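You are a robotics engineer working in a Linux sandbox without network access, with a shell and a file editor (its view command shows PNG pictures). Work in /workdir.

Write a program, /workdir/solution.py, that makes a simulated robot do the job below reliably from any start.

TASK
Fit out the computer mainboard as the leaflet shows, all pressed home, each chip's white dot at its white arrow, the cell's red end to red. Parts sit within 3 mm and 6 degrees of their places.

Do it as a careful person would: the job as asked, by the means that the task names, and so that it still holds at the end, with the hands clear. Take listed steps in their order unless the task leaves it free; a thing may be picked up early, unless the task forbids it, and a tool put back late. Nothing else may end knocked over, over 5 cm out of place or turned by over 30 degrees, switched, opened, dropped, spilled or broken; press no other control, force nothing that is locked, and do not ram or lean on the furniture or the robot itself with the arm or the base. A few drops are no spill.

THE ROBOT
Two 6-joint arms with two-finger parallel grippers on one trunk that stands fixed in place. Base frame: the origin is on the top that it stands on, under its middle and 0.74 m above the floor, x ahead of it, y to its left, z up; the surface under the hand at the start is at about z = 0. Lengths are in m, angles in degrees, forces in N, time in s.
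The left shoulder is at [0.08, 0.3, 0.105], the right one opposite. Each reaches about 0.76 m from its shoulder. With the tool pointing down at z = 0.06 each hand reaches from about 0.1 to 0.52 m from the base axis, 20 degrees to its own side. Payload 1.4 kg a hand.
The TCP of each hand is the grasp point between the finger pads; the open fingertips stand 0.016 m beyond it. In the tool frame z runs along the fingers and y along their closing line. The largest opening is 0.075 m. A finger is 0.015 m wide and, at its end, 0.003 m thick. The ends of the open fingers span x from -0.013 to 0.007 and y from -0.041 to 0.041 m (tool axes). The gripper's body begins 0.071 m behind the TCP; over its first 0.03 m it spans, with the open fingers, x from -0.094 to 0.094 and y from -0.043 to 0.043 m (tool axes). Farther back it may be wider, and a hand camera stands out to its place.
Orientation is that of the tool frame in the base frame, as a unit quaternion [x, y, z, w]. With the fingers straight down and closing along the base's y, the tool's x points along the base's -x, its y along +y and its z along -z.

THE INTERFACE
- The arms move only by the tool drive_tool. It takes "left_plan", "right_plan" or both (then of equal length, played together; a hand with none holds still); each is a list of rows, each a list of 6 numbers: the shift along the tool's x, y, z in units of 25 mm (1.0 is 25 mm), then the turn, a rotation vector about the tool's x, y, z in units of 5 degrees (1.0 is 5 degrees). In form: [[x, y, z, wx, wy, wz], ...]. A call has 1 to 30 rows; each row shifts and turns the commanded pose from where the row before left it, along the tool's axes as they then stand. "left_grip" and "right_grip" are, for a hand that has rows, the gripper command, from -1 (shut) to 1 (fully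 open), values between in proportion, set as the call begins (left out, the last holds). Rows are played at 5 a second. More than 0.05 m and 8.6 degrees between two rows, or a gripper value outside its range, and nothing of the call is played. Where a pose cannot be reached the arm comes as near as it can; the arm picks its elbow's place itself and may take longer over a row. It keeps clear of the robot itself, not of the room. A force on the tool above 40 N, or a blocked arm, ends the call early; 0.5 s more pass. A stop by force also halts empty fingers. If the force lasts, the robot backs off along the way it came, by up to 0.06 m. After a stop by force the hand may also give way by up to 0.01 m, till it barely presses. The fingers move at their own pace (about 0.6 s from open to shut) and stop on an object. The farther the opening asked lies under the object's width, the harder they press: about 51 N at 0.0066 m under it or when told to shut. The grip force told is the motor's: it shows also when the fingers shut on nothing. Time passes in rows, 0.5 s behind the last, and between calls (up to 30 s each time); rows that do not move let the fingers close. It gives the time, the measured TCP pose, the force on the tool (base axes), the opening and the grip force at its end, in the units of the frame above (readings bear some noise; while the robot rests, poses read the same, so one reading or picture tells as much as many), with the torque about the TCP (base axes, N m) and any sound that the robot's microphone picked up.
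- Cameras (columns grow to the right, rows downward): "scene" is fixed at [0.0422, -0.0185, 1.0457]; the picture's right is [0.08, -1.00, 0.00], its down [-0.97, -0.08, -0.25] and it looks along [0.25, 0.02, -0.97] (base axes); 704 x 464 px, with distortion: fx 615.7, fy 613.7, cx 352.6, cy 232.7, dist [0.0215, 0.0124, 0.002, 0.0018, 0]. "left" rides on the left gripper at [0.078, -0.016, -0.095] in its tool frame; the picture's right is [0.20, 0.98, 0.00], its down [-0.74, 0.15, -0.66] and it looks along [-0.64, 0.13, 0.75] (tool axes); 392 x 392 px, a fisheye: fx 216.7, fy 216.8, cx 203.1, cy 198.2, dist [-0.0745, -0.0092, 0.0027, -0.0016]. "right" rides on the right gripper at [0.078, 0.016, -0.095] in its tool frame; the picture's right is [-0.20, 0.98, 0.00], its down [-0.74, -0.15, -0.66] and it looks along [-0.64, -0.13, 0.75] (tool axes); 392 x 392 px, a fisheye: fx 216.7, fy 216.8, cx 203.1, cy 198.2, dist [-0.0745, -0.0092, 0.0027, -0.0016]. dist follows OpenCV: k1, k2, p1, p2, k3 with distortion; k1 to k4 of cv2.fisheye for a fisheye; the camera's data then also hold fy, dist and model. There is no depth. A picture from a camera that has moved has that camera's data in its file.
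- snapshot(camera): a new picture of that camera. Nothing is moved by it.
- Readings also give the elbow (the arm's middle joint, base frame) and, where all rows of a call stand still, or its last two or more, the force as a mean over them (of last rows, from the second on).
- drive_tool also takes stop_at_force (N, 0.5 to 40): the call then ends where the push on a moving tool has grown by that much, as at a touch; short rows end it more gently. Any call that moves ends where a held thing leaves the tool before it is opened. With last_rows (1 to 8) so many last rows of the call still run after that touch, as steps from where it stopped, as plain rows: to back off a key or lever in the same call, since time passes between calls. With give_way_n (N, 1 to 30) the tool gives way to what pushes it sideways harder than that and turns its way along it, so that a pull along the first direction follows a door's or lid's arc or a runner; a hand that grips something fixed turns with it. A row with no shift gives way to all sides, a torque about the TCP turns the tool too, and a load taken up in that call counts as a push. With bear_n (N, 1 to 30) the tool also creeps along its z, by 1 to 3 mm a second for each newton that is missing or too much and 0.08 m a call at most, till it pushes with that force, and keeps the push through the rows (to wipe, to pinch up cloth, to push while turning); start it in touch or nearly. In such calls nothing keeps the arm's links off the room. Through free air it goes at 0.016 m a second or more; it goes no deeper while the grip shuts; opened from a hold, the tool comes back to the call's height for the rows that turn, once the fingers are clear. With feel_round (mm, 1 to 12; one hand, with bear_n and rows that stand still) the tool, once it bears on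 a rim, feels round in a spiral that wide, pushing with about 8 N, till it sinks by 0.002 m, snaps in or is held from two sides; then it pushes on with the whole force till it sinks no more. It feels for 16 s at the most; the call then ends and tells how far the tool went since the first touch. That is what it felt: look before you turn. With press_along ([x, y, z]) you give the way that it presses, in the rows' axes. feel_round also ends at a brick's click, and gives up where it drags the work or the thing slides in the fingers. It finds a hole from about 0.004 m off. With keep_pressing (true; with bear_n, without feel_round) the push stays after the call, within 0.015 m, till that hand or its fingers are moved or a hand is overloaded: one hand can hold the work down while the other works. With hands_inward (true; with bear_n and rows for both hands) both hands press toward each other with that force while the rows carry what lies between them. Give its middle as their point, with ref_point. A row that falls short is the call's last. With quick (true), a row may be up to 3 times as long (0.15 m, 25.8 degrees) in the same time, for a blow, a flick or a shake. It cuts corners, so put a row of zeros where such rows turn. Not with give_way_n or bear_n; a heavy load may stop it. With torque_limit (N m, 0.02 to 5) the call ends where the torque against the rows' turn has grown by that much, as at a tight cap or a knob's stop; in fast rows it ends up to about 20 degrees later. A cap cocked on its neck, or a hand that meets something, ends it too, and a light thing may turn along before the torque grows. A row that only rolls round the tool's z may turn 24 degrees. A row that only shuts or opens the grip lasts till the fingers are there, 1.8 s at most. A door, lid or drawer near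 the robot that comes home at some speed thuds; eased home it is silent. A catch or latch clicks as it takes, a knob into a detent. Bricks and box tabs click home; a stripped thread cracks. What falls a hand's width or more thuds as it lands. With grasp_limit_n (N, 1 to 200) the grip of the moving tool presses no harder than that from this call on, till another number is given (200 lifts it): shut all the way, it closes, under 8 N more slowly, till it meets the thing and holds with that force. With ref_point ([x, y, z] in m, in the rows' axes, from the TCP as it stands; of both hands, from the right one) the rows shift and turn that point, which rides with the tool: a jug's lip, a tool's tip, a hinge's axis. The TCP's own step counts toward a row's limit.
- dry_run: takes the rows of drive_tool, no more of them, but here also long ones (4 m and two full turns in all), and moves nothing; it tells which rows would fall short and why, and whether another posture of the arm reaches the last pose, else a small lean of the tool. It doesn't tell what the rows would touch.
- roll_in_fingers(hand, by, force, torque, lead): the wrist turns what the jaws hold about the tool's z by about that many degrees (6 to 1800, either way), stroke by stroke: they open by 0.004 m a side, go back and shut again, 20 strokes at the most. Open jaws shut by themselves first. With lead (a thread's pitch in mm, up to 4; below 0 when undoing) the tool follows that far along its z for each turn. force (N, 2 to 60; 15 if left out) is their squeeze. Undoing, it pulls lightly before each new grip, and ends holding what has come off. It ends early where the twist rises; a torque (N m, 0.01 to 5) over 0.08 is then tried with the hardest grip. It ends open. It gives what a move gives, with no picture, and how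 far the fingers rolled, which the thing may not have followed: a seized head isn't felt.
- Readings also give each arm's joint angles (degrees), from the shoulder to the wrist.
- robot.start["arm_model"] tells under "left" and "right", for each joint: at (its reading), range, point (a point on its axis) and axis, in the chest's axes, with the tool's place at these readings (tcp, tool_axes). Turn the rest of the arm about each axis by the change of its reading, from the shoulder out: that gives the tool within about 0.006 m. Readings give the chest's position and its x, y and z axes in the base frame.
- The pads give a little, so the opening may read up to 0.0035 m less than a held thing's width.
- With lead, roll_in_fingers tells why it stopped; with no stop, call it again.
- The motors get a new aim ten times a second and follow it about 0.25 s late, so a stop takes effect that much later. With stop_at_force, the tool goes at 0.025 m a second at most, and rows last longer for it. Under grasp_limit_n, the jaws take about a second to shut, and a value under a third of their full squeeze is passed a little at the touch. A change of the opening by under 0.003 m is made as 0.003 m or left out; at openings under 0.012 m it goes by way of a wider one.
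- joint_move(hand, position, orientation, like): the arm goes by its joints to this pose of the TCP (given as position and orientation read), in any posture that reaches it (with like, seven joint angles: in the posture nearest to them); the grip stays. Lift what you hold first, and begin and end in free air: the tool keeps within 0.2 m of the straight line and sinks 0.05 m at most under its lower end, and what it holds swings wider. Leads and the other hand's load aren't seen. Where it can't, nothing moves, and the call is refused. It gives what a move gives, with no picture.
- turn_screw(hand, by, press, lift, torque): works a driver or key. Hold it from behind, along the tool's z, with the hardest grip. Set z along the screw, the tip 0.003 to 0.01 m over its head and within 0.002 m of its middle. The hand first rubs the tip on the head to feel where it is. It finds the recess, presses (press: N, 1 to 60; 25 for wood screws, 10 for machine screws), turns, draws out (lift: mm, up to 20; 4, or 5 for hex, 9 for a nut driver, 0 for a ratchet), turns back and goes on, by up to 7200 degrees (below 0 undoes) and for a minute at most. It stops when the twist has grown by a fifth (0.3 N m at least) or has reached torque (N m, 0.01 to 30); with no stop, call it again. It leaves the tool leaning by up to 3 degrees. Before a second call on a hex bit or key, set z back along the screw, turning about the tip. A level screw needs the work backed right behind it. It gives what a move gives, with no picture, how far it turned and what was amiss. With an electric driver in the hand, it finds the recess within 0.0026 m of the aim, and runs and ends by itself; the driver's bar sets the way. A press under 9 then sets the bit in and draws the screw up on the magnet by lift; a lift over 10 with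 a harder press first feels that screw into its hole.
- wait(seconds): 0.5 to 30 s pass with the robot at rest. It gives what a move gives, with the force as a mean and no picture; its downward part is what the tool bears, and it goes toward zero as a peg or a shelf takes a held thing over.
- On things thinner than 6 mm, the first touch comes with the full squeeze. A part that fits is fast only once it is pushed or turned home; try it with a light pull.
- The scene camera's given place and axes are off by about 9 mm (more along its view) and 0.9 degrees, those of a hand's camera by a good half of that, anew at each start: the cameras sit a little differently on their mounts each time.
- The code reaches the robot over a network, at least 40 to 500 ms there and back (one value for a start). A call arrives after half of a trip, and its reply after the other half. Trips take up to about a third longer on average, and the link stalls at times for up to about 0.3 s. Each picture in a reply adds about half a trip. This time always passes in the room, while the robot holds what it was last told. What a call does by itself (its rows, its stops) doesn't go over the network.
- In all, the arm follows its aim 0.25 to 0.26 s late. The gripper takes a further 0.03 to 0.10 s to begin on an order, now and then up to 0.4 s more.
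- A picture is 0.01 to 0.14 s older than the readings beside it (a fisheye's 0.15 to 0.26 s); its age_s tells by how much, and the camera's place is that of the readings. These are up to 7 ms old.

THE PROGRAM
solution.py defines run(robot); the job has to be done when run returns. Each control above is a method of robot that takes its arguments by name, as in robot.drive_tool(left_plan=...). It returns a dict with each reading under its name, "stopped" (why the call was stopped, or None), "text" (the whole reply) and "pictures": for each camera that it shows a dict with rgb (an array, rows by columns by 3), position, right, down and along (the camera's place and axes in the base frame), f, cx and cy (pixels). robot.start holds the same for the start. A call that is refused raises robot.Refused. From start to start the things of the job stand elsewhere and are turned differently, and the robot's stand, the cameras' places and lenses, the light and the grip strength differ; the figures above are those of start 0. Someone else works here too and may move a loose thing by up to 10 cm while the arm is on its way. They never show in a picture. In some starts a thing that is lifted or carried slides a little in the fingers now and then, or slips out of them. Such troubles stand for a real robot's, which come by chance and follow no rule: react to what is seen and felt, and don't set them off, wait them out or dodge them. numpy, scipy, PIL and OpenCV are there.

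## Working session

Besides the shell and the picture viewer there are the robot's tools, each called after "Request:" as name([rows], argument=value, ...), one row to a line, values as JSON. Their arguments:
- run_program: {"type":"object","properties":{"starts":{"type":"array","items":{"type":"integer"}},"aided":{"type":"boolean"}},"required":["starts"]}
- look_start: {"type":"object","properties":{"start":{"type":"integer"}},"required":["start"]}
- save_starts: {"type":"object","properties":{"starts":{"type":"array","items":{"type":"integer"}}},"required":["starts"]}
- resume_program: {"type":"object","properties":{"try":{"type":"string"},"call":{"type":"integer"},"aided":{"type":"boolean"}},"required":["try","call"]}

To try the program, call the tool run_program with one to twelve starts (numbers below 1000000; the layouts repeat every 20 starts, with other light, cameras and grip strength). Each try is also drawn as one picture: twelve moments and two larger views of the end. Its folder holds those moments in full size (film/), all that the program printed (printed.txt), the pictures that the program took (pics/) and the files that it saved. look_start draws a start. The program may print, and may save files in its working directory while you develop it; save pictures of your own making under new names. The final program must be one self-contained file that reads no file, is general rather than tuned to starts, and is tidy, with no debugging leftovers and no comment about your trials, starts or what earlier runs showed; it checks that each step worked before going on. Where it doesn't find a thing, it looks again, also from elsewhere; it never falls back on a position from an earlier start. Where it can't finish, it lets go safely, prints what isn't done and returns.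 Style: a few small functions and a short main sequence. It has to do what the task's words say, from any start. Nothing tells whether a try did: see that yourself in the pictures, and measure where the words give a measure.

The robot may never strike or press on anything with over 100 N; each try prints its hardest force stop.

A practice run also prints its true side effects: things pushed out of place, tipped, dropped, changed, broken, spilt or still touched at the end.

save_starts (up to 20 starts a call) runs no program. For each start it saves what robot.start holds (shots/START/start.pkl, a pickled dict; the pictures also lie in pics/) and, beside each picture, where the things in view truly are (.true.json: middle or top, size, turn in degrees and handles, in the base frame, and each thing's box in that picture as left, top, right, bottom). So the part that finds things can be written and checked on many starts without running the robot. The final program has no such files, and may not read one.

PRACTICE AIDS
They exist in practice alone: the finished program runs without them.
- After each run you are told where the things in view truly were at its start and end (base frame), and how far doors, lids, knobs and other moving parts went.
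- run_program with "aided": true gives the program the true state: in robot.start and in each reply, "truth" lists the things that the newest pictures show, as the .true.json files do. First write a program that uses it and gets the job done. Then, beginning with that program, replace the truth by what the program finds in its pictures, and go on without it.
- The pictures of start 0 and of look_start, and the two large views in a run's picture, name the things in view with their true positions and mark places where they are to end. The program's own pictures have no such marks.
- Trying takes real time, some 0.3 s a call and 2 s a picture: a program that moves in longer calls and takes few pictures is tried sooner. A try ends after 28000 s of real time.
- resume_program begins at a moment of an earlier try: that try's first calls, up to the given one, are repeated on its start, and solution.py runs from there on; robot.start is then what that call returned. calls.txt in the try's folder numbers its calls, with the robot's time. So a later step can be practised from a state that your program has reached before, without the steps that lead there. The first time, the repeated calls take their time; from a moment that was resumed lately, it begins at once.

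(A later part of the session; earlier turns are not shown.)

View /workdir/tmp/m.png

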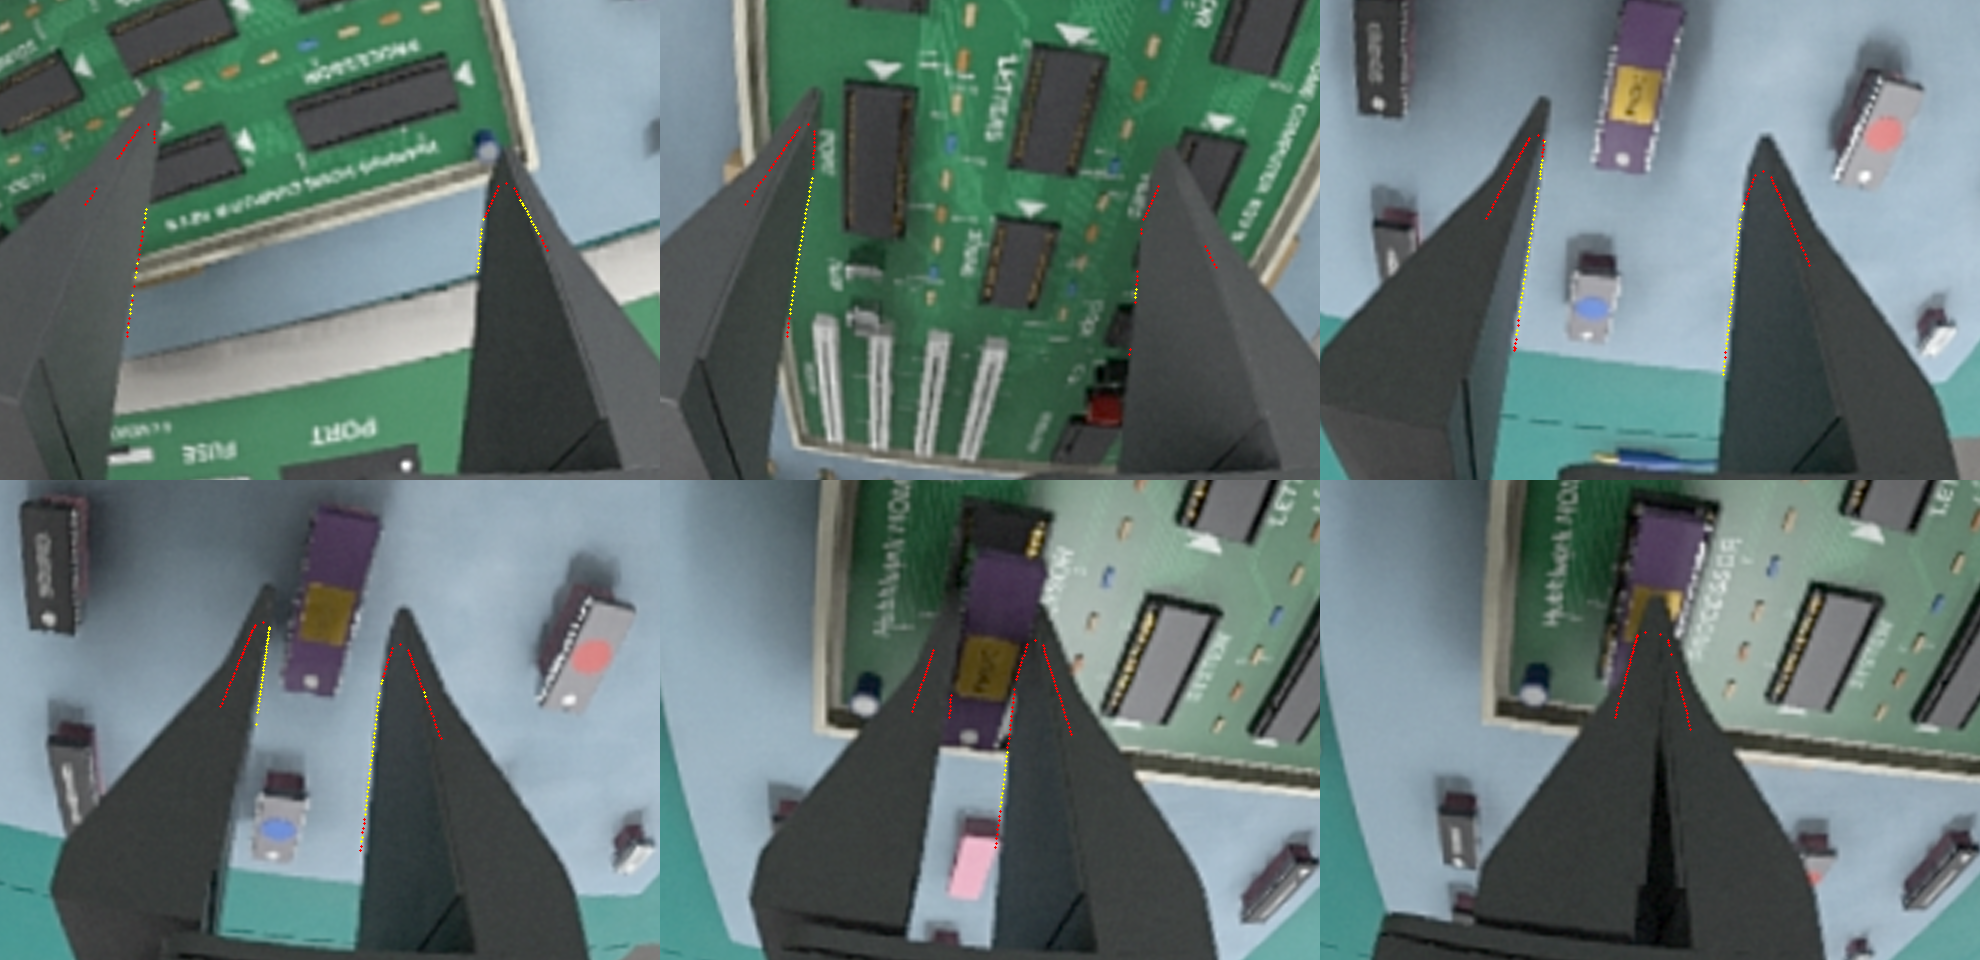

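```bash
cd /workdir && wc -l src/* && cat src/a_geom.py src/b_model.py
```

```text
  168 src/a_geom.py
  130 src/b_model.py
  177 src/c_region.py
  153 src/c_vision.py
  263 src/d_arm.py
  182 src/e_plan.py
  319 src/f_job.py
 1392 total
"""Fits out the mainboard: finds board and parts with the hand cameras, sets each part in and presses it home.

Lengths are in mm and angles in degrees. Poses are 4 x 4 matrices in the board's frame: origin on the table
under the board's middle, x to the back, y to the left, z up.
"""
from collections import namedtuple
from copy import copy
from itertools import product

import cv2
import numpy as np
from numpy.linalg import inv, norm
from scipy.optimize import linear_sum_assignment
from scipy.spatial import ConvexHull
from scipy.spatial.transform import Rotation

METAL = (153, 159, 166)  # bare metal has this colour facing up; facing sideways it mirrors what is around


class Trouble(Exception):
    """A step did not work."""


class DeadEnd(Trouble):
    """Trying the step again at once would not help."""


# ---------------------------------------------------------------- poses and shapes

def poses(steps):
    """Poses from rows of shift and rotation vector."""
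    steps = np.asarray(steps, float)
    T = np.zeros(steps.shape[:-1] + (4, 4))
    T[..., :3, :3] = Rotation.from_rotvec(np.radians(steps[..., 3:]).reshape(-1, 3)).as_matrix().reshape(T[..., :3, :3].shape)
    T[..., :3, 3], T[..., 3, 3] = steps[..., :3], 1
    return T


def pose(x=0, y=0, z=0, rx=0, ry=0, rz=0):
    return poses([x, y, z, rx, ry, rz])


def step(A, B):
    """Shift and rotation vector that lead from pose A to pose B, in A's axes."""
    T = inv(A) @ B
    return np.r_[T[:3, 3], Rotation.from_matrix(T[:3, :3]).as_rotvec(degrees=True)]


def carry(T, points):
    return points @ np.swapaxes(T[..., :3, :3], -1, -2) + T[..., None, :3, 3]


def about(pivot, by):
    """The motion that makes a step in the pivot's axes."""
    return pivot @ poses(by) @ inv(pivot)


class Solid:
    """A convex piece of one colour; its edges are sampled every `pitch` mm (0: not at all)."""

    def __init__(self, corners, colour, pitch=2.0):
        self.corners, self.colour = np.array(corners, float), colour
        self.hull = ConvexHull(self.corners)
        self.planes = self.hull.equations[np.unique(self.hull.equations.round(4) + 0.0, axis=0, return_index=True)[1]]
        self.middle = self.corners.mean(0)
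        self.radius = norm(self.corners - self.middle, axis=1).max()
        on = abs(self.corners @ self.planes[:, :3].T + self.planes[:, 3]) < 1e-3
        samples = []
        for i, j in zip(*np.nonzero(np.triu(on.astype(int) @ on.T >= 2, 1))):
            along = self.corners[j] - self.corners[i]
            length = norm(along)
            if pitch and length > 1.2:
                n = max(1, int((length - 1.5) / pitch))
                samples += [np.r_[self.corners[i] + along * (0.5 + (k - (n - 1) / 2) * pitch / length), along / length]
                            for k in range(n)]
        self.samples = np.reshape(samples, (-1, 6))


def box(xs, ys, zs, colour, pitch=2.0):
    """A box from three ranges; a single number stands for a range from -it to +it."""
    return Solid(list(product(*[(-r, r) if np.isscalar(r) else r for r in (xs, ys, zs)])), colour, pitch)


def ring(radius, n):
    angles = (np.arange(n) + 0.5) * 2 * np.pi / n
    return zip(radius * np.cos(angles), radius * np.sin(angles))


def disc(x, y, zs, radius, colour, pitch=1.5):
    return Solid([(x + a, y + b, z) for a, b in ring(radius * 1.03, 8 if radius < 3 else 12) for z in zs], colour, pitch)


def rod(ys, radius, colour, pitch=1.5):
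    return Solid([(a, y, b) for a, b in ring(radius * 1.01, 16) for y in ys], colour, pitch)


class Thing:
    """Solids that move together, at the pose T (None while it isn't known)."""

    def __init__(self, solids, T=None):
        self.solids, self.T = solids, T
        self.corners = np.vstack([s.corners for s in solids])
        self.samples = np.vstack([s.samples for s in solids])
        self.colours = np.vstack([np.tile(s.colour, (len(s.samples), 1)) for s in solids])
        self.low, self.high = (np.array([end(s.corners, 0) for s in solids]) for end in (np.min, np.max))
        self.middle = (self.low.min(0) + self.high.max(0)) / 2

    def at(self, T):
        other = copy(self)
        other.T = T
        return other

    def skin(self, n):
        """About n points spread over the outside: places, normals, their solids' numbers, and the area of each."""
        rng = np.random.default_rng(0)
        faces = np.vstack([s.corners[s.hull.simplices] for s in self.solids])
        normals = np.vstack([s.hull.equations[:, :3] for s in self.solids])
        owners = np.repeat(np.arange(len(self.solids)), [len(s.hull.simplices) for s in self.solids])
        areas = np.cumsum(norm(np.cross(faces[:, 1] - faces[:, 0], faces[:, 2] - faces[:, 0]), axis=1) / 2)
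        i = rng.permutation(np.searchsorted(areas, (np.arange(n) + 0.5) * areas[-1] / n))
        points = np.einsum('nk,nkj->nj', rng.dirichlet((1, 1, 1), n), faces[i])
        bare = gap(points + 0.02 * normals[i], [self.at(pose())]) > 0
        return points[bare], normals[i][bare], owners[i][bare], areas[-1] / n


def gap(points, things, most=8.0):
    """How far each point stays clear of the things; below 0 it is inside one."""
    least = np.full(len(points), most)
    for thing in things:
        local = carry(inv(thing.T), points)
        near = np.flatnonzero(((local > thing.low.min(0) - most) & (local < thing.high.max(0) + most)).all(1))
        close = ((local[near, None] > thing.low - most) & (local[near, None] < thing.high + most)).all(2)
        for k in np.flatnonzero(close.any(0)):
            i, planes = near[close[:, k]], thing.solids[k].planes
            least[i] = np.minimum(least[i], (local[i] @ planes[:, :3].T + planes[:, 3]).max(1))
    return least


def skyline(things):
    """A function that gives the height of the things at x and y."""
    heights, half = np.zeros((1400, 1400), np.float32), 700
    outlines = [carry(thing.T, solid.corners) for thing in things for solid in thing.solids]
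    for corners in sorted(outlines, key=lambda c: c[:, 2].max()):
        cv2.fillConvexPoly(heights, cv2.convexHull(np.int32(corners[:, 1::-1].round() + half)), corners[:, 2].max())
    return lambda points: heights[tuple(np.moveaxis(np.clip(points[..., :2] + half + 0.5, 0, 1399).astype(int), -1, 0))]


def cast(things, eye, rays):
    """Distance to, and colour of, the first solid on each ray."""
    depth, colour = np.full(len(rays), 1e4), np.full((len(rays), 3), np.nan)
    for thing in things:
        origin, ways = (eye - thing.T[:3, 3]) @ thing.T[:3, :3], rays @ thing.T[:3, :3]
        for solid in thing.solids:
            to = solid.middle - origin
            cone = to @ to - solid.radius ** 2
            i = np.flatnonzero(ways @ to > np.sqrt(cone)) if cone > 0 else np.arange(len(rays))
            if len(i):
                slope = solid.planes[:, :3] @ ways[i].T + 1e-12
                reach = -(solid.planes[:, :3] @ origin + solid.planes[:, 3])[:, None] / slope
                fronts = np.where(slope < 0, reach, -1e9)
                enter, leave = fronts.max(0), np.where(slope > 0, reach, 1e9).min(0)
                hit = (enter < leave) & (enter > 0) & (enter < depth[i])
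                depth[i[hit]], colour[i[hit]] = enter[hit], solid.colour
                if solid.colour == METAL:
                    colour[i[hit & (solid.planes[fronts.argmax(0), :3] @ thing.T[2, :3] < 0.6)]] = np.nan
    return depth, colour


# ---------------------------------------------------------------- what the things look like

GREEN, BLACK, WHITE, CREAM, RED = (42, 96, 63), (42, 44, 48), (206, 212, 219), (162, 163, 152), (165, 52, 49)
MAT, TABLE, WOOD, PINK, HAND = (120, 148, 175), (29, 102, 100), (155, 130, 95), (205, 141, 171), (55, 59, 62)
PURPLE, GREY, GOLD, BLUE, VAGUE = (98, 73, 128), (107, 110, 122), (165, 135, 55), (54, 90, 184), (np.nan,) * 3
YELLOW, GAPS, CAPS = (210, 183, 62), (84, 88, 92), (140, 143, 145)
MAT_TOP, BOARD_TOP = 14.0, 27.6

# name: socket's x and y, half length, half width, colour, mark in the middle
CHIPS = {'processor': (48, 108, 25.9, 6.8, PURPLE, GOLD), 'video chip': (48, 30, 25.9, 6.8, WHITE, GOLD),
         'clock crystal': (48, -30, 9.2, 5.1, METAL, None), 'system chip': (0, 116, 18.3, 6.8, GREY, RED),
         'letters chip': (0, 56, 18.3, 6.8, GREY, BLUE), 'sound chip': (0, -4, 18.3, 6.8, BLACK, None),
         'right port chip': (-48, 30, 25.9, 6.8, BLACK, None), 'left port chip': (-48, 108, 25.9, 6.8, BLACK, None)}
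MEMORY_SLOTS = (0, -22, -44, -66)


def around(middle, half):
    return middle - half, middle + half


def cradle(x, y, foot, inner, outer, half, floor, top, colour):
    """A U-shaped rest across y."""
    return [box(around(x, inner), around(y, half), (foot, floor), colour)] + [
        box((x + s * inner, x + s * outer), around(y, half), (foot, top), colour) for s in (-1, 1)]


def board_shape():
    z = BOARD_TOP
    solids = [box(85.5, 153.6, (15, z - 1.7), CREAM, 0), box(84.5, 153, (z - 1.6, z), GREEN, 0),
              box((40.9, 67.5), (-140.5, -98.1), (z, z + 5), BLACK)]
    for x, y, length, width, _, _ in CHIPS.values():
        solids.append(box(around(x, width + 3.7), around(y, length + 1.7), (z, z + 4.2), BLACK, 2.5))
        solids.append(Solid([(x + a, y + length + b, h) for a, b in ((0, 2.9), (5.6, 7.5), (-5.6, 7.5))
                             for h in (z, z + 0.02)], WHITE))
    solids += [box(around(x, 3.7), around(-95, 47.8), (z, z + 6), WHITE, 3) for x in MEMORY_SLOTS]
    solids += [disc(73, y, (z, z + 12), 3.8, VAGUE, 0) for y in (142, -1, -41)]
    for s in (-1, 1):
        solids += [box((s * 85.5, s * 88.7), 156.9, (MAT_TOP, z + 6.3), CREAM, 4),
                   box(88.7, (s * 153.6, s * 156.9), (MAT_TOP, z + 6.3), CREAM, 4),
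                   box(around(-50, 6), around(-23 + s * 12.5, 2.9), (z, z + 6.9), METAL),
                   box(around(52.1, 7.1), around(-68.1 + s * 14.5, 1.2), (z, z + 12.5), BLACK if s > 0 else RED)]
        solids += cradle(52.1, -68.1 + s * 8, z, 7.4, 10, 2.6, z + 3.3, z + 8.5, BLACK)
    return solids


def bench_shape():
    """The table and the mat with its fixed blocks, racks and rests."""
    z = MAT_TOP
    solids = [box(900, 900, (-9, 0), TABLE, 0), box(149.1, 369.6, (z - 0.05, z), MAT, 4),
              box(149.09, 369.59, (0, z - 0.05), WOOD, 4),
              box((53.2, 66.7), (-336.4, -305), (z, 21.1), PINK), box((45.2, 53.2), (-336.4, -329.2), (z, 21.1), PINK)]
    for s in (-1, 1):
        solids += [box((s * 89.5, s * 100.5), 17.9, (z, 25.3), WOOD, 3), box(17.9, (s * 157.5, s * 168.5), (z, 25.3), WOOD, 3)]
        solids += cradle(114.7, -235.5 + s * 9.3, z, 7.3, 9.5, 2, 19.7, 26.2, WOOD)
        solids += cradle(118.3, -320.9 + s * 12.6, z, 3.3, 6.2, 2.6, 23.8, 25.8, WOOD)
        solids += [box((x + k, x + 5.2 * k), around(-255.7 + s * 28.4, 5.8), (z, 18.7), WOOD)
                   for x in (-1, -40.1, -79.2, -118.2) for k in (-1, 1)]
    for y, lengths in ((232.3, (21.6, 14, 21.6, 14)), (320.3, (4.8, 21.6, 14, 21.6))):
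        solids += [box(around(x, 6.2 if length > 5 else 4.5), around(y, length), (z, 24.2), PINK)
                   for x, length in zip((-110, -40, 30, 100), lengths)]
    return solids


def room_shape():
    """The leaflet's stand and the wall."""
    return [Solid([(x, y, z) for x, z in ((158, 0), (336, 270), (345, 0)) for y in (-217, 217)], VAGUE, 0),
            box(900, (-600, -521), (0, 900), VAGUE, 0)]


def chip_shape(length, width, colour, mark):
    """Origin in the middle of the top, the dot toward +y."""
    solids = [box(width, length, (-4.5, 0), colour, 1.5), disc(0, length - 4.9, (0, 0.03), 1.7, WHITE, 1)]
    solids += [box((s * (width - 0.3), s * (width + 1.1)), length - 0.8, (-8, -2), VAGUE, 0) for s in (-1, 1)]
    if mark:
        solids.append(box(5.5, 8.1, (0, 0.05), mark, 1) if mark == GOLD else disc(0, 0, (0, 0.05), 4.3, mark, 1))
    return solids


def memory_shape():
    """Origin in the middle of the top edge, the chips toward -x."""
    return [box(0.6, 44.7, (-21, 0), GREEN)] + [box((-3.1, -0.6), around(y, 9), (-12.3, -2.2), BLACK) for y in (-27, 0, 27)]


def cell_shape():
    return [rod((-5.6, 12), 7.3, BLUE), rod((-12, -5.6), 7.3, RED)]


def fuse_shape():
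    return [rod((-10, 10), 2.7, WHITE)] + [rod((s * 10, s * 16), 3.1, CAPS) for s in (-1, 1)]


def modulator_shape():
    jack = Solid([(x, a - 11.75, b - 9.4) for a, b in ring(4.4, 12) for x in (13.75, 21.1)], GOLD, 1)
    return [box(13.74, 21.69, (-19, -0.05), METAL, 1.2), box(13.75, 21.7, (-0.05, 0), METAL, 1.2),
            box((-8.75, 8.3), (-5.9, 18.4), (0, 0.05), YELLOW, 1), box(around(-7.8, 0.7), (-4.4, 16.8), (-24, -19), GOLD, 1), jack]


def sink_shape():
    """The gaps between the fins count as dark stripes."""
    return ([box(9.6, 25.9, (-12.4, 0), METAL, 1.2), box(9.5, 28.5, (-14.2, -12.4), METAL, 1.2)]
            + [box(around(x, 1.4), 25.95, (-12, 0.05), GAPS, 1.2) for x in (-6.66, -2.22, 2.22, 6.66)]
            + [box(6, (s * 26.4, s * 28.5), (-18, -14.2), METAL, 1) for s in (-1, 1)])


def finger_shape(side):
    """A finger in the tool's axes, with its pad at y = 0."""
    def section(z, back, front, thick):
        return [(x, side * y, z) for x in (back, front) for y in (0.2, 0.2 + thick)]
    tip, knee, root = section(16, -6, 6.7, 2.8), section(-14, -28.5, 8.4, 6.7), section(-45, -49, 9.2, 18.7)
    return [Solid(tip + knee, HAND, 1), Solid(knee + root, HAND, 0), Solid(root + section(-62, -90, 10, 28), HAND, 0)]


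FINGERS = {side: Thing(finger_shape(side)) for side in (-1, 1)}
PALM = Thing([box((-94, 14), 52, (-100, -62), HAND, 0)])
TIP = 16.4


def hand_at(T, opening):
    return [FINGERS[side].at(T @ pose(y=side * opening / 2)) for side in (-1, 1)] + [PALM.at(T)]


def trunk_shape(other_side):
    """The camera's pole, the arms' feet and the other arm at rest, in the robot's base frame."""
    y = 300 * other_side
    return ([disc(0, 0, (0, 900), 55, VAGUE, 0), box((0, 510), around(y, 65), (170, 420), VAGUE, 0),
             box((290, 510), around(y, 65), (85, 170), VAGUE, 0)]
            + [disc(60, s * 300, (0, 145), 46, VAGUE, 0) for s in (-1, 1)]
            + [box((10, 110), (s * 160, s * 385), (0, 6), VAGUE, 0) for s in (-1, 1)])
```

```bash
cd /workdir && cat src/c_vision.py src/c_region.py
```

```text
# ---------------------------------------------------------------- pictures

class View:
    """A hand camera's picture, taken from the pose T past the hand's own parts."""

    def __init__(self, picture, T=None, hand=()):
        self.rgb, self.T, self.hand, self.fit = picture['rgb'].astype(np.float32), T, hand, 0
        self.focal, self.centre = np.array([picture['f'], picture['fy']]), np.array([picture['cx'], picture['cy']])
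        self.bend, self.tint = np.r_[picture['dist'][3::-1], 1], np.zeros(3)

    def pixels(self, local):
        """Where points, given in the camera's axes, show in the picture."""
        off_axis = np.hypot(local[..., 0], local[..., 1]) + 1e-9
        angle = np.minimum(np.arctan2(off_axis, local[..., 2]), 1.4)
        return local[..., :2] * (angle * np.polyval(self.bend, angle ** 2) / off_axis)[..., None] * self.focal + self.centre

    def project(self, points):
        return self.pixels(carry(inv(self.T), points))

    def rays(self, pixels):
        flat = (pixels - self.centre) / self.focal
        radius, angles = norm(flat, axis=-1, keepdims=True) + 1e-9, np.linspace(0, 1.4, 500)
        angle = np.interp(radius, angles * np.polyval(self.bend, angles ** 2), angles)
        return np.concatenate([flat * np.sin(angle) / radius, np.cos(angle)], -1) @ self.T[:3, :3].T

    def shows(self, pixels):
        return ((norm((pixels - self.centre) / self.focal, axis=-1) < 0.93)
                & (pixels > 6).all(-1) & (pixels < np.array(self.rgb.shape[1::-1]) - 7).all(-1))


def sample(image, pixels, how=cv2.INTER_LINEAR):
    return cv2.remap(image, pixels.astype(np.float32), None, how)


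def outline(view, targets, scene):
    """The targets' edge points that should show in the view: places, pixels, normals and colour steps."""
    points = np.vstack([carry(t.T, t.samples[:, :3]) for t in targets])
    along = np.vstack([t.samples[:, 3:] @ t.T[:3, :3].T for t in targets])
    own = np.vstack([t.colours for t in targets])
    pixels = view.project(points)
    tangent = view.project(points + 0.1 * along) - pixels
    keep = view.shows(pixels) & (norm(tangent, axis=1) > 0.04)
    points, own, pixels, tangent = points[keep], own[keep], pixels[keep], tangent[keep]
    normal = tangent[:, ::-1] * [-1, 1] / norm(tangent, axis=1, keepdims=True)
    beside = pixels[:, None] + normal[:, None] * np.array([-1.6, -0.25, 0.25, 1.6])[:, None]
    depth, colour = cast(scene + view.hand, view.T[:3, 3], view.rays(beside).reshape(-1, 3))
    depth, colour = depth.reshape(-1, 4) - norm(points - view.T[:3, 3], axis=1)[:, None], colour.reshape(-1, 4, 3)
    change = colour[:, 2] - colour[:, 1]
    contrast = norm(change, axis=1)
    mine = ((colour[:, 1:3] == own[:, None]).all(2) & (abs(depth[:, 1:3]) < 3)).any(1) & (depth[:, 1:3].min(1) > -3)
    keep = mine & (contrast > 35) & (norm(colour[:, [0, 3]] - colour[:, [1, 2]], axis=2).max(1) < 0.3 * contrast)
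    return points[keep], pixels[keep], normal[keep], change[keep]


def agreement(gradient, change, penalty):
    """How much of a colour gradient goes the way of the expected colour step."""
    along = (gradient * change).sum(-1) / norm(change, axis=-1)
    return along - penalty * np.sqrt(np.maximum((gradient ** 2).sum(-1) - along ** 2, 0))


def measure(view, pixels, normal, change, reach):
    """How far along its normal each edge really lies, and how clearly it shows."""
    offsets = np.arange(-reach - 2.5, reach + 2.6, 0.5)
    line = pixels[:, None] + normal[:, None] * offsets[:, None]
    profile = np.mean([sample(view.rgb, line + k * normal[:, None, ::-1] * [1, -1], cv2.INTER_CUBIC) for k in (-1, 0, 1)], 0)
    taps = np.arange(-4, 5)[None] * 0.5
    kernel = taps * np.exp(-taps ** 2)
    kernel /= (kernel * taps).sum()
    offsets, change = offsets[4:-4], change[:, None]
    clear = agreement(cv2.filter2D(profile, -1, kernel)[:, 4:-4], change, 0.7)
    steep = agreement(cv2.filter2D(np.maximum(profile / 255, 0) ** 2.2, -1, kernel)[:, 4:-4], change, 0)
    peak = (steep[:, 1:-1] >= steep[:, :-2]) & (steep[:, 1:-1] > steep[:, 2:])
    worth = np.minimum(clear, 0.15 * norm(change, axis=2) + 0.2 * clear) * np.exp(-0.5 * (offsets / reach) ** 2)
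    worth = np.where(peak, worth[:, 1:-1], -1)
    i, j = np.arange(len(worth)), worth.argmax(1) + 1
    a, b, c = steep[i, j - 1], steep[i, j], steep[i, j + 1]
    return offsets[j] + 0.25 * (a - c) / np.minimum(a - 2 * b + c, -1e-9), np.where(worth.max(1) > 0, clear[i, j], 0)


def evolve(score, trials, spread, rounds):
    """The best of the trial steps after some rounds of crossing and shaking the best ones."""
    rng = np.random.default_rng(0)
    for k in range(rounds):
        best = trials[np.argsort(-score(trials, k))[:40]]
        a, b, c = (best[rng.integers(0, n, 700)] for n in (10, 40, 40))
        trials = np.vstack([best, a + 0.5 * (b - c) + rng.multivariate_normal(np.zeros(6), spread, 700) * 0.1 * 0.8 ** k])
    return best[0]


def rough_step(views, targets, scene, pivot, spread):
    """The step about the pivot, within the spread, that lays the targets' outline on the pictures' edges."""
    rng = np.random.default_rng(0)
    outlines = [outline(view, targets, scene) for view in views]
    blurs = (5, 4, 3, 2.5, 2, 1.5, 1.2)

    def score(trials, k):
        total = -0.02 * (trials @ inv(spread) * trials).sum(1)
        for view, (points, _, normal, change) in zip(views, outlines):
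            i = rng.permutation(len(points))[:300]
            if len(i):
                pixels = view.pixels(carry(inv(view.T) @ pivot @ poses(trials) @ inv(pivot), points[i]))
                soft = cv2.GaussianBlur(view.rgb, (0, 0), blurs[k])
                gradient = (sample(soft, pixels + normal[i]) - sample(soft, pixels - normal[i])) * blurs[k] / 2
                total += np.clip(agreement(gradient, change[i], 0.5), 0, 12).mean(1)
        return total

    return evolve(score, rng.multivariate_normal(np.zeros(6), spread, 3000), spread, len(blurs))


def align(views, targets, scene, pivot, spread, rough=False):
    """Fit the targets to the edges in the views, by one step about the pivot with the given covariance.

    Gives the step, its remaining covariance, and the share and number of the edge points that then fit.
    """
    before = [t.T for t in targets]
    total = rough_step(views, targets, scene, pivot, spread) if rough else np.zeros(6)
    left, fits = spread, np.zeros(0, bool)
    for reach in (4, 3, 2, 2):
        moved = pivot @ poses(total)
        for target, T in zip(targets, before):
            target.T = moved @ inv(pivot) @ T
        rows = []
        for view in views:
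            points, pixels, normal, change = outline(view, targets, scene)
            if len(points):
                shifted = view.project(carry(pivot @ poses(total + 0.01 * np.eye(6)) @ inv(moved), points))
                rows.append(np.c_[((shifted - pixels) * normal).sum(2).T / 0.01,
                                  np.transpose(measure(view, pixels, normal, change, reach))])
        if not rows:
            break
        slopes, off, clear = np.vstack(rows)[:, :6], *np.vstack(rows)[:, 6:].T
        more = np.zeros(6)
        for width in reach * np.array([1, 0.5, 0.3, 0.2]):
            weight = np.clip(clear / 12, 0, 1) ** 2 / (1 + ((off - slopes @ more) / width) ** 2) ** 2
            left = inv(slopes.T @ (slopes * weight[:, None]) + inv(spread))
            more = left @ (slopes.T @ (weight * off) - inv(spread) @ total)
        total, fits = total + more, (abs(off - slopes @ more) < 0.7) & (clear > 3)
    for target, T in zip(targets, before):
        target.T = T
    return total, left, fits.sum() / max(len(fits), 1), fits.sum()


def refit(view, thing, scene, pivot, usual, wide):
    """A thing's pose in a view, within the usual spread unless one within the wide spread fits far better; and the fit."""
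    near, far = (align([view], [thing], scene + [thing], pivot, spread, spread is wide) for spread in (usual, wide))
    off, _, fit, _ = far if far[3] > 1.25 * near[3] + 6 and far[2] > 0.55 else near
    return about(pivot, off) @ thing.T, fit


def spread_of(*sigmas):
    return np.diag(np.square(sigmas, dtype=float))


# ---------------------------------------------------------------- finding things by their colours

WAYS = Rotation.random(300, 0).apply([0, 0, 1])
FACES = poses([(0, 0, 0, *turn, 0) for turn in ((0, 0), (0, 90), (0, -90), (90, 0), (-90, 0), (0, 180))])
COARSE = np.dstack(np.meshgrid(*[np.arange(98) * 4 + 1.5] * 2))


def shades(rgb):
    """Brightness and two hues, on a log scale."""
    return np.log(np.add(rgb, 12.0)) @ np.array([[0.333, 0.707, -0.408], [0.333, 0, 0.816], [0.333, -0.707, -0.408]])


def likeness(seen, colour):
    """How likely the shades are on a face of the colour, be it in light, shadow or glare."""
    own = shades(colour)
    strength, (a, b) = norm(own[1:]), own[1:] / norm(own[1:])
    widths = np.array([0.5 if colour in (METAL, GAPS, CAPS) else 0.35, 0.05 + 0.25 * strength, 0.045 + 0.06 * strength])
    off = (seen - own) @ np.array([[1, 0, 0], [0, a, -b], [0, b, a]]) / widths
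    return (1 + (off ** 2).sum(-1) / 6) ** -4.5 / (1000 * widths.prod())


def backdrop(view, scene):
    """The colours that the known things give the picture, coarsely; not a number where that is unknown."""
    colours = cast(scene + view.hand, view.T[:3, 3], view.rays(COARSE).reshape(-1, 3))[1].reshape(98, 98, 3)
    colours[(colours == HAND).all(2) | ~view.shows(COARSE)] = np.nan
    return colours


def tint_of(view, scene):
    """The camera's colour cast, told by the mat."""
    mat = (backdrop(view, scene) == MAT).all(2)
    return np.median(shades(sample(view.rgb, COARSE)[mat]), 0) - shades(MAT) if mat.sum() > 150 else view.tint


def evidence(view, colours, scene):
    """For each colour a map from 1 (the pixel has it, and the scene doesn't explain that) to -1."""
    seen, behind = shades(cv2.GaussianBlur(view.rgb, (0, 0), 0.7)) - view.tint, backdrop(view, scene)

    def widened(mask, by):
        return cv2.dilate(np.kron(np.uint8(mask), np.ones((4, 4), np.uint8)), np.ones((by, by))) > 0

    usual = np.zeros(seen.shape[:2])
    for colour in np.unique(behind[~np.isnan(behind[..., 0])], axis=0):
        there = widened((behind == colour).all(2), 7)
        usual[there] = np.maximum(usual[there], likeness(seen[there], tuple(colour)))
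    maps = []
    for colour in colours:
        own, floor = likeness(seen, colour), 0.05 * likeness(shades(colour), colour)
        maps.append((own - usual - floor) / (own + usual + 1.5 * floor))
        if colour == GAPS:
            grooves = cv2.morphologyEx(np.float32(seen[..., 0]), cv2.MORPH_BLACKHAT, np.ones((7, 7)))
            maps[-1] = np.clip(cv2.blur(grooves, (5, 5)) / 0.05 - 1.5, -1, maps[-1])
    return np.where(widened(np.isnan(behind[..., 0]), 3), np.nan, maps)


class Looks:
    """Coloured points on a thing's outside, and how much each of them shows in each of the WAYS."""

    def __init__(self, thing, n):
        points, normals, owners, area = thing.skin(n)
        plain = [solid.colour != VAGUE for solid in thing.solids]
        self.points, self.normals, owners = (a[np.take(plain, owners)] for a in (points, normals, owners))
        self.colours = sorted({thing.solids[k].colour for k in owners})
        self.paint = np.array([self.colours.index(thing.solids[k].colour) for k in owners])
        self.mirrors = np.array([colour == METAL for colour in self.colours])[self.paint]
        self.middle, alone = thing.middle, [thing.at(pose())]
        telling = np.array([2 if colour in (GOLD, YELLOW, RED, BLUE, GAPS) else 1 for colour in self.colours])[self.paint]
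        self.shown = np.zeros((len(WAYS), len(owners)), np.float32)
        for shown, way in zip(self.shown, WAYS):
            rays = self.points - 3000 * way
            free = cast(alone, 3000 * way, rays / norm(rays, axis=1, keepdims=True))[0] > norm(rays, axis=1) - 0.3
            shown[:] = np.maximum(self.normals @ way, 0) * free * telling * area

    def score(self, Ts, views, maps):
        """How far the views bear out each of the poses, and how much of the thing they could show."""
        total, area = np.zeros((2, len(Ts)))
        dull = ~self.mirrors | (Ts[:, 2, :3] @ self.normals.T > 0.6)
        for view, values in zip(views, maps):
            local = carry(np.float32(inv(view.T) @ Ts), np.float32(self.points))
            to_eye = np.einsum('ni,nij->nj', view.T[:3, 3] - Ts[:, :3, 3], Ts[:, :3, :3]) - self.middle
            x, y = np.moveaxis(np.clip(view.pixels(local) + 0.5, 0, 391).astype(int), -1, 0)
            found = values[self.paint, y, x]
            weight = self.shown[(to_eye @ WAYS.T).argmax(1)] * dull * ~np.isnan(found) * 150 ** 2 / (local ** 2).sum(2)
            total, area = total + (weight * np.nan_to_num(found)).sum(1), area + weight.sum(1)
        return total, area

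    def quality(self, Ts, views, maps):
        total, area = self.score(Ts, views, maps)
        return total / (area + 30)


def repainted(part, view):
    """A held part with its bare metal in the colours that it mirrors in the view."""
    points, _, owners, _ = part.skin(600)
    points, solids = carry(part.T, points), [copy(solid) for solid in part.solids]
    rays = points - view.T[:3, 3]
    distances = norm(rays, axis=1)
    shown = cast([part] + view.hand, view.T[:3, 3], rays / distances[:, None])[0] > distances - 0.3
    seen = sample(view.rgb, view.project(points)[None])[0]
    for k, solid in enumerate(solids):
        if solid.colour == METAL and sum(shown & (owners == k)) > 5:
            solid.colour = tuple(np.median(seen[shown & (owners == k)], 0).tolist())
    return Thing(solids, part.T)


def search(looks, views, maps, Ts, shake, lay=lambda Ts: Ts):
    """Climb from the trial poses to the best one; `lay` puts poses on the ground. Also tells how well it fits."""
    rng = np.random.default_rng(0)

    def rate(Ts):
        totals = np.concatenate([looks.score(Ts[i:i + 500], views, maps)[0] for i in range(0, len(Ts), 500)])
        return totals, carry(Ts, looks.middle[None])[:, 0]

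    Ts = lay(Ts)
    totals, middles = rate(Ts)
    for keep, size in ((60, 1), (50, 0.8), (40, 0.6), (25, 0.5), (15, 0.4), (10, 0.3), (6, 0.2), (3, 0.12), (1, 0.08)):
        best = np.argsort(-totals * 0.985 ** middles[:, 2])[:keep]
        steps = rng.normal(size=(20 + 200 // keep, len(best), 6)) * shake * size
        steps[0] = 0
        pivots = poses(np.c_[middles[best], np.zeros((len(best), 3))])
        Ts = lay((about(pivots, steps) @ Ts[best]).reshape(-1, 4, 4))
        totals, middles = rate(Ts)
        heirs = (totals * 0.96 ** middles[:, 2]).reshape(-1, len(best)).argmax(0) * len(best) + np.arange(len(best))
        Ts, totals, middles = Ts[heirs], totals[heirs], middles[heirs]
    return Ts[0], looks.quality(Ts, views, maps)[0]


def lying(thing, looks, views, scene, centre, radius):
    """The likeliest pose of a thing that lies any way up within the radius of the centre, and how well that fits."""
    rng, n = np.random.default_rng(0), 6000
    ground, maps = skyline(scene), [evidence(view, looks.colours, scene) for view in views]
    places = np.array([(*(centre[:2] + d), 0) for d in product(np.arange(-radius, radius + 1, 3.0), repeat=2)])
    places[:, 2] = ground(places) + np.ptp(thing.corners, axis=0).min() / 2
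    signs = np.zeros(len(places))
    for view, values in zip(views, maps):
        x, y = np.clip(view.project(places), 0, 391).astype(int).T
        signs += cv2.blur(np.nan_to_num(values).max(0), (7, 7))[y, x]
    odds = np.maximum(signs, 0) ** 2 * (places[:, 2] < 70) + 1e-6
    places = places[rng.choice(len(places), n, p=odds / odds.sum())]
    tilts = np.c_[np.zeros((n, 3)), rng.normal(size=(n, 2)) * rng.choice([1, 10, 22], (n, 1)), np.zeros(n)]
    Ts = (poses(np.c_[places, np.zeros((n, 2)), rng.uniform(-180, 180, n)]) @ poses(tilts)
          @ FACES[rng.choice(6, n, p=[0.4, 0.15, 0.15, 0.05, 0.05, 0.2])] @ pose(*-looks.middle))
    support = np.vstack([looks.points[:150], thing.corners[:8], thing.corners[ConvexHull(thing.corners).vertices]])

    def lay(Ts):
        points = carry(Ts, support)
        Ts[:, 2, 3] += (ground(points) - points[..., 2]).max(1)
        return Ts

    return search(looks, views, maps, Ts, [3, 3, 0, 7, 7, 8], lay)


KIT = Looks(Thing(board_shape() + bench_shape()[1:]), 2500)


def find_kit(views, centre, radius, turns):
    """The pose of the mat with the board on it, within the radius of the centre, and how well that fits."""
    maps = [evidence(view, KIT.colours, [Thing(bench_shape()[:1], pose())]) for view in views]
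    shifts = np.arange(-radius, radius + 1, 20)
    Ts = poses([(centre[0] + x, centre[1] + y, 0, 0, 0, turn) for x, y, turn in product(shifts, shifts, turns)])
    return search(KIT, views, maps, Ts, [10, 10, 0, 0, 0, 1.5])


def dot_lead(chip, views):
    """How much more a chip's +y end than its other end shows a light dot and a dark notch, in percent."""
    length, marks = chip.high[0, 1], {1: [], -1: []}
    for view, end in product(views, marks):
        points = carry(chip.T, np.array([(x, end * (length - y), 0) for y in (5.7, 4.9, 4.1, 2, 1.5, 1)
                                         for x in (-0.6, 0, 0.6, -3.8, -3, 3, 3.8)]))
        pixels, distance = view.project(points), norm(points[0] - view.T[:3, 3])
        if distance < 210 and view.shows(pixels).all() and cast(view.hand, view.T[:3, 3], view.rays(pixels))[0].min() > distance:
            light = 100 * shades(sample(view.rgb, pixels.reshape(6, 7, 2), cv2.INTER_CUBIC).clip(0))[..., 0]
            excess = light[:, :3].mean(1) - light[:, 3:].mean(1)
            marks[end].append(excess[:3].mean() - excess[3:].mean())
    return sum(end * sum(found) / (len(found) + 0.5) for end, found in marks.items())
```

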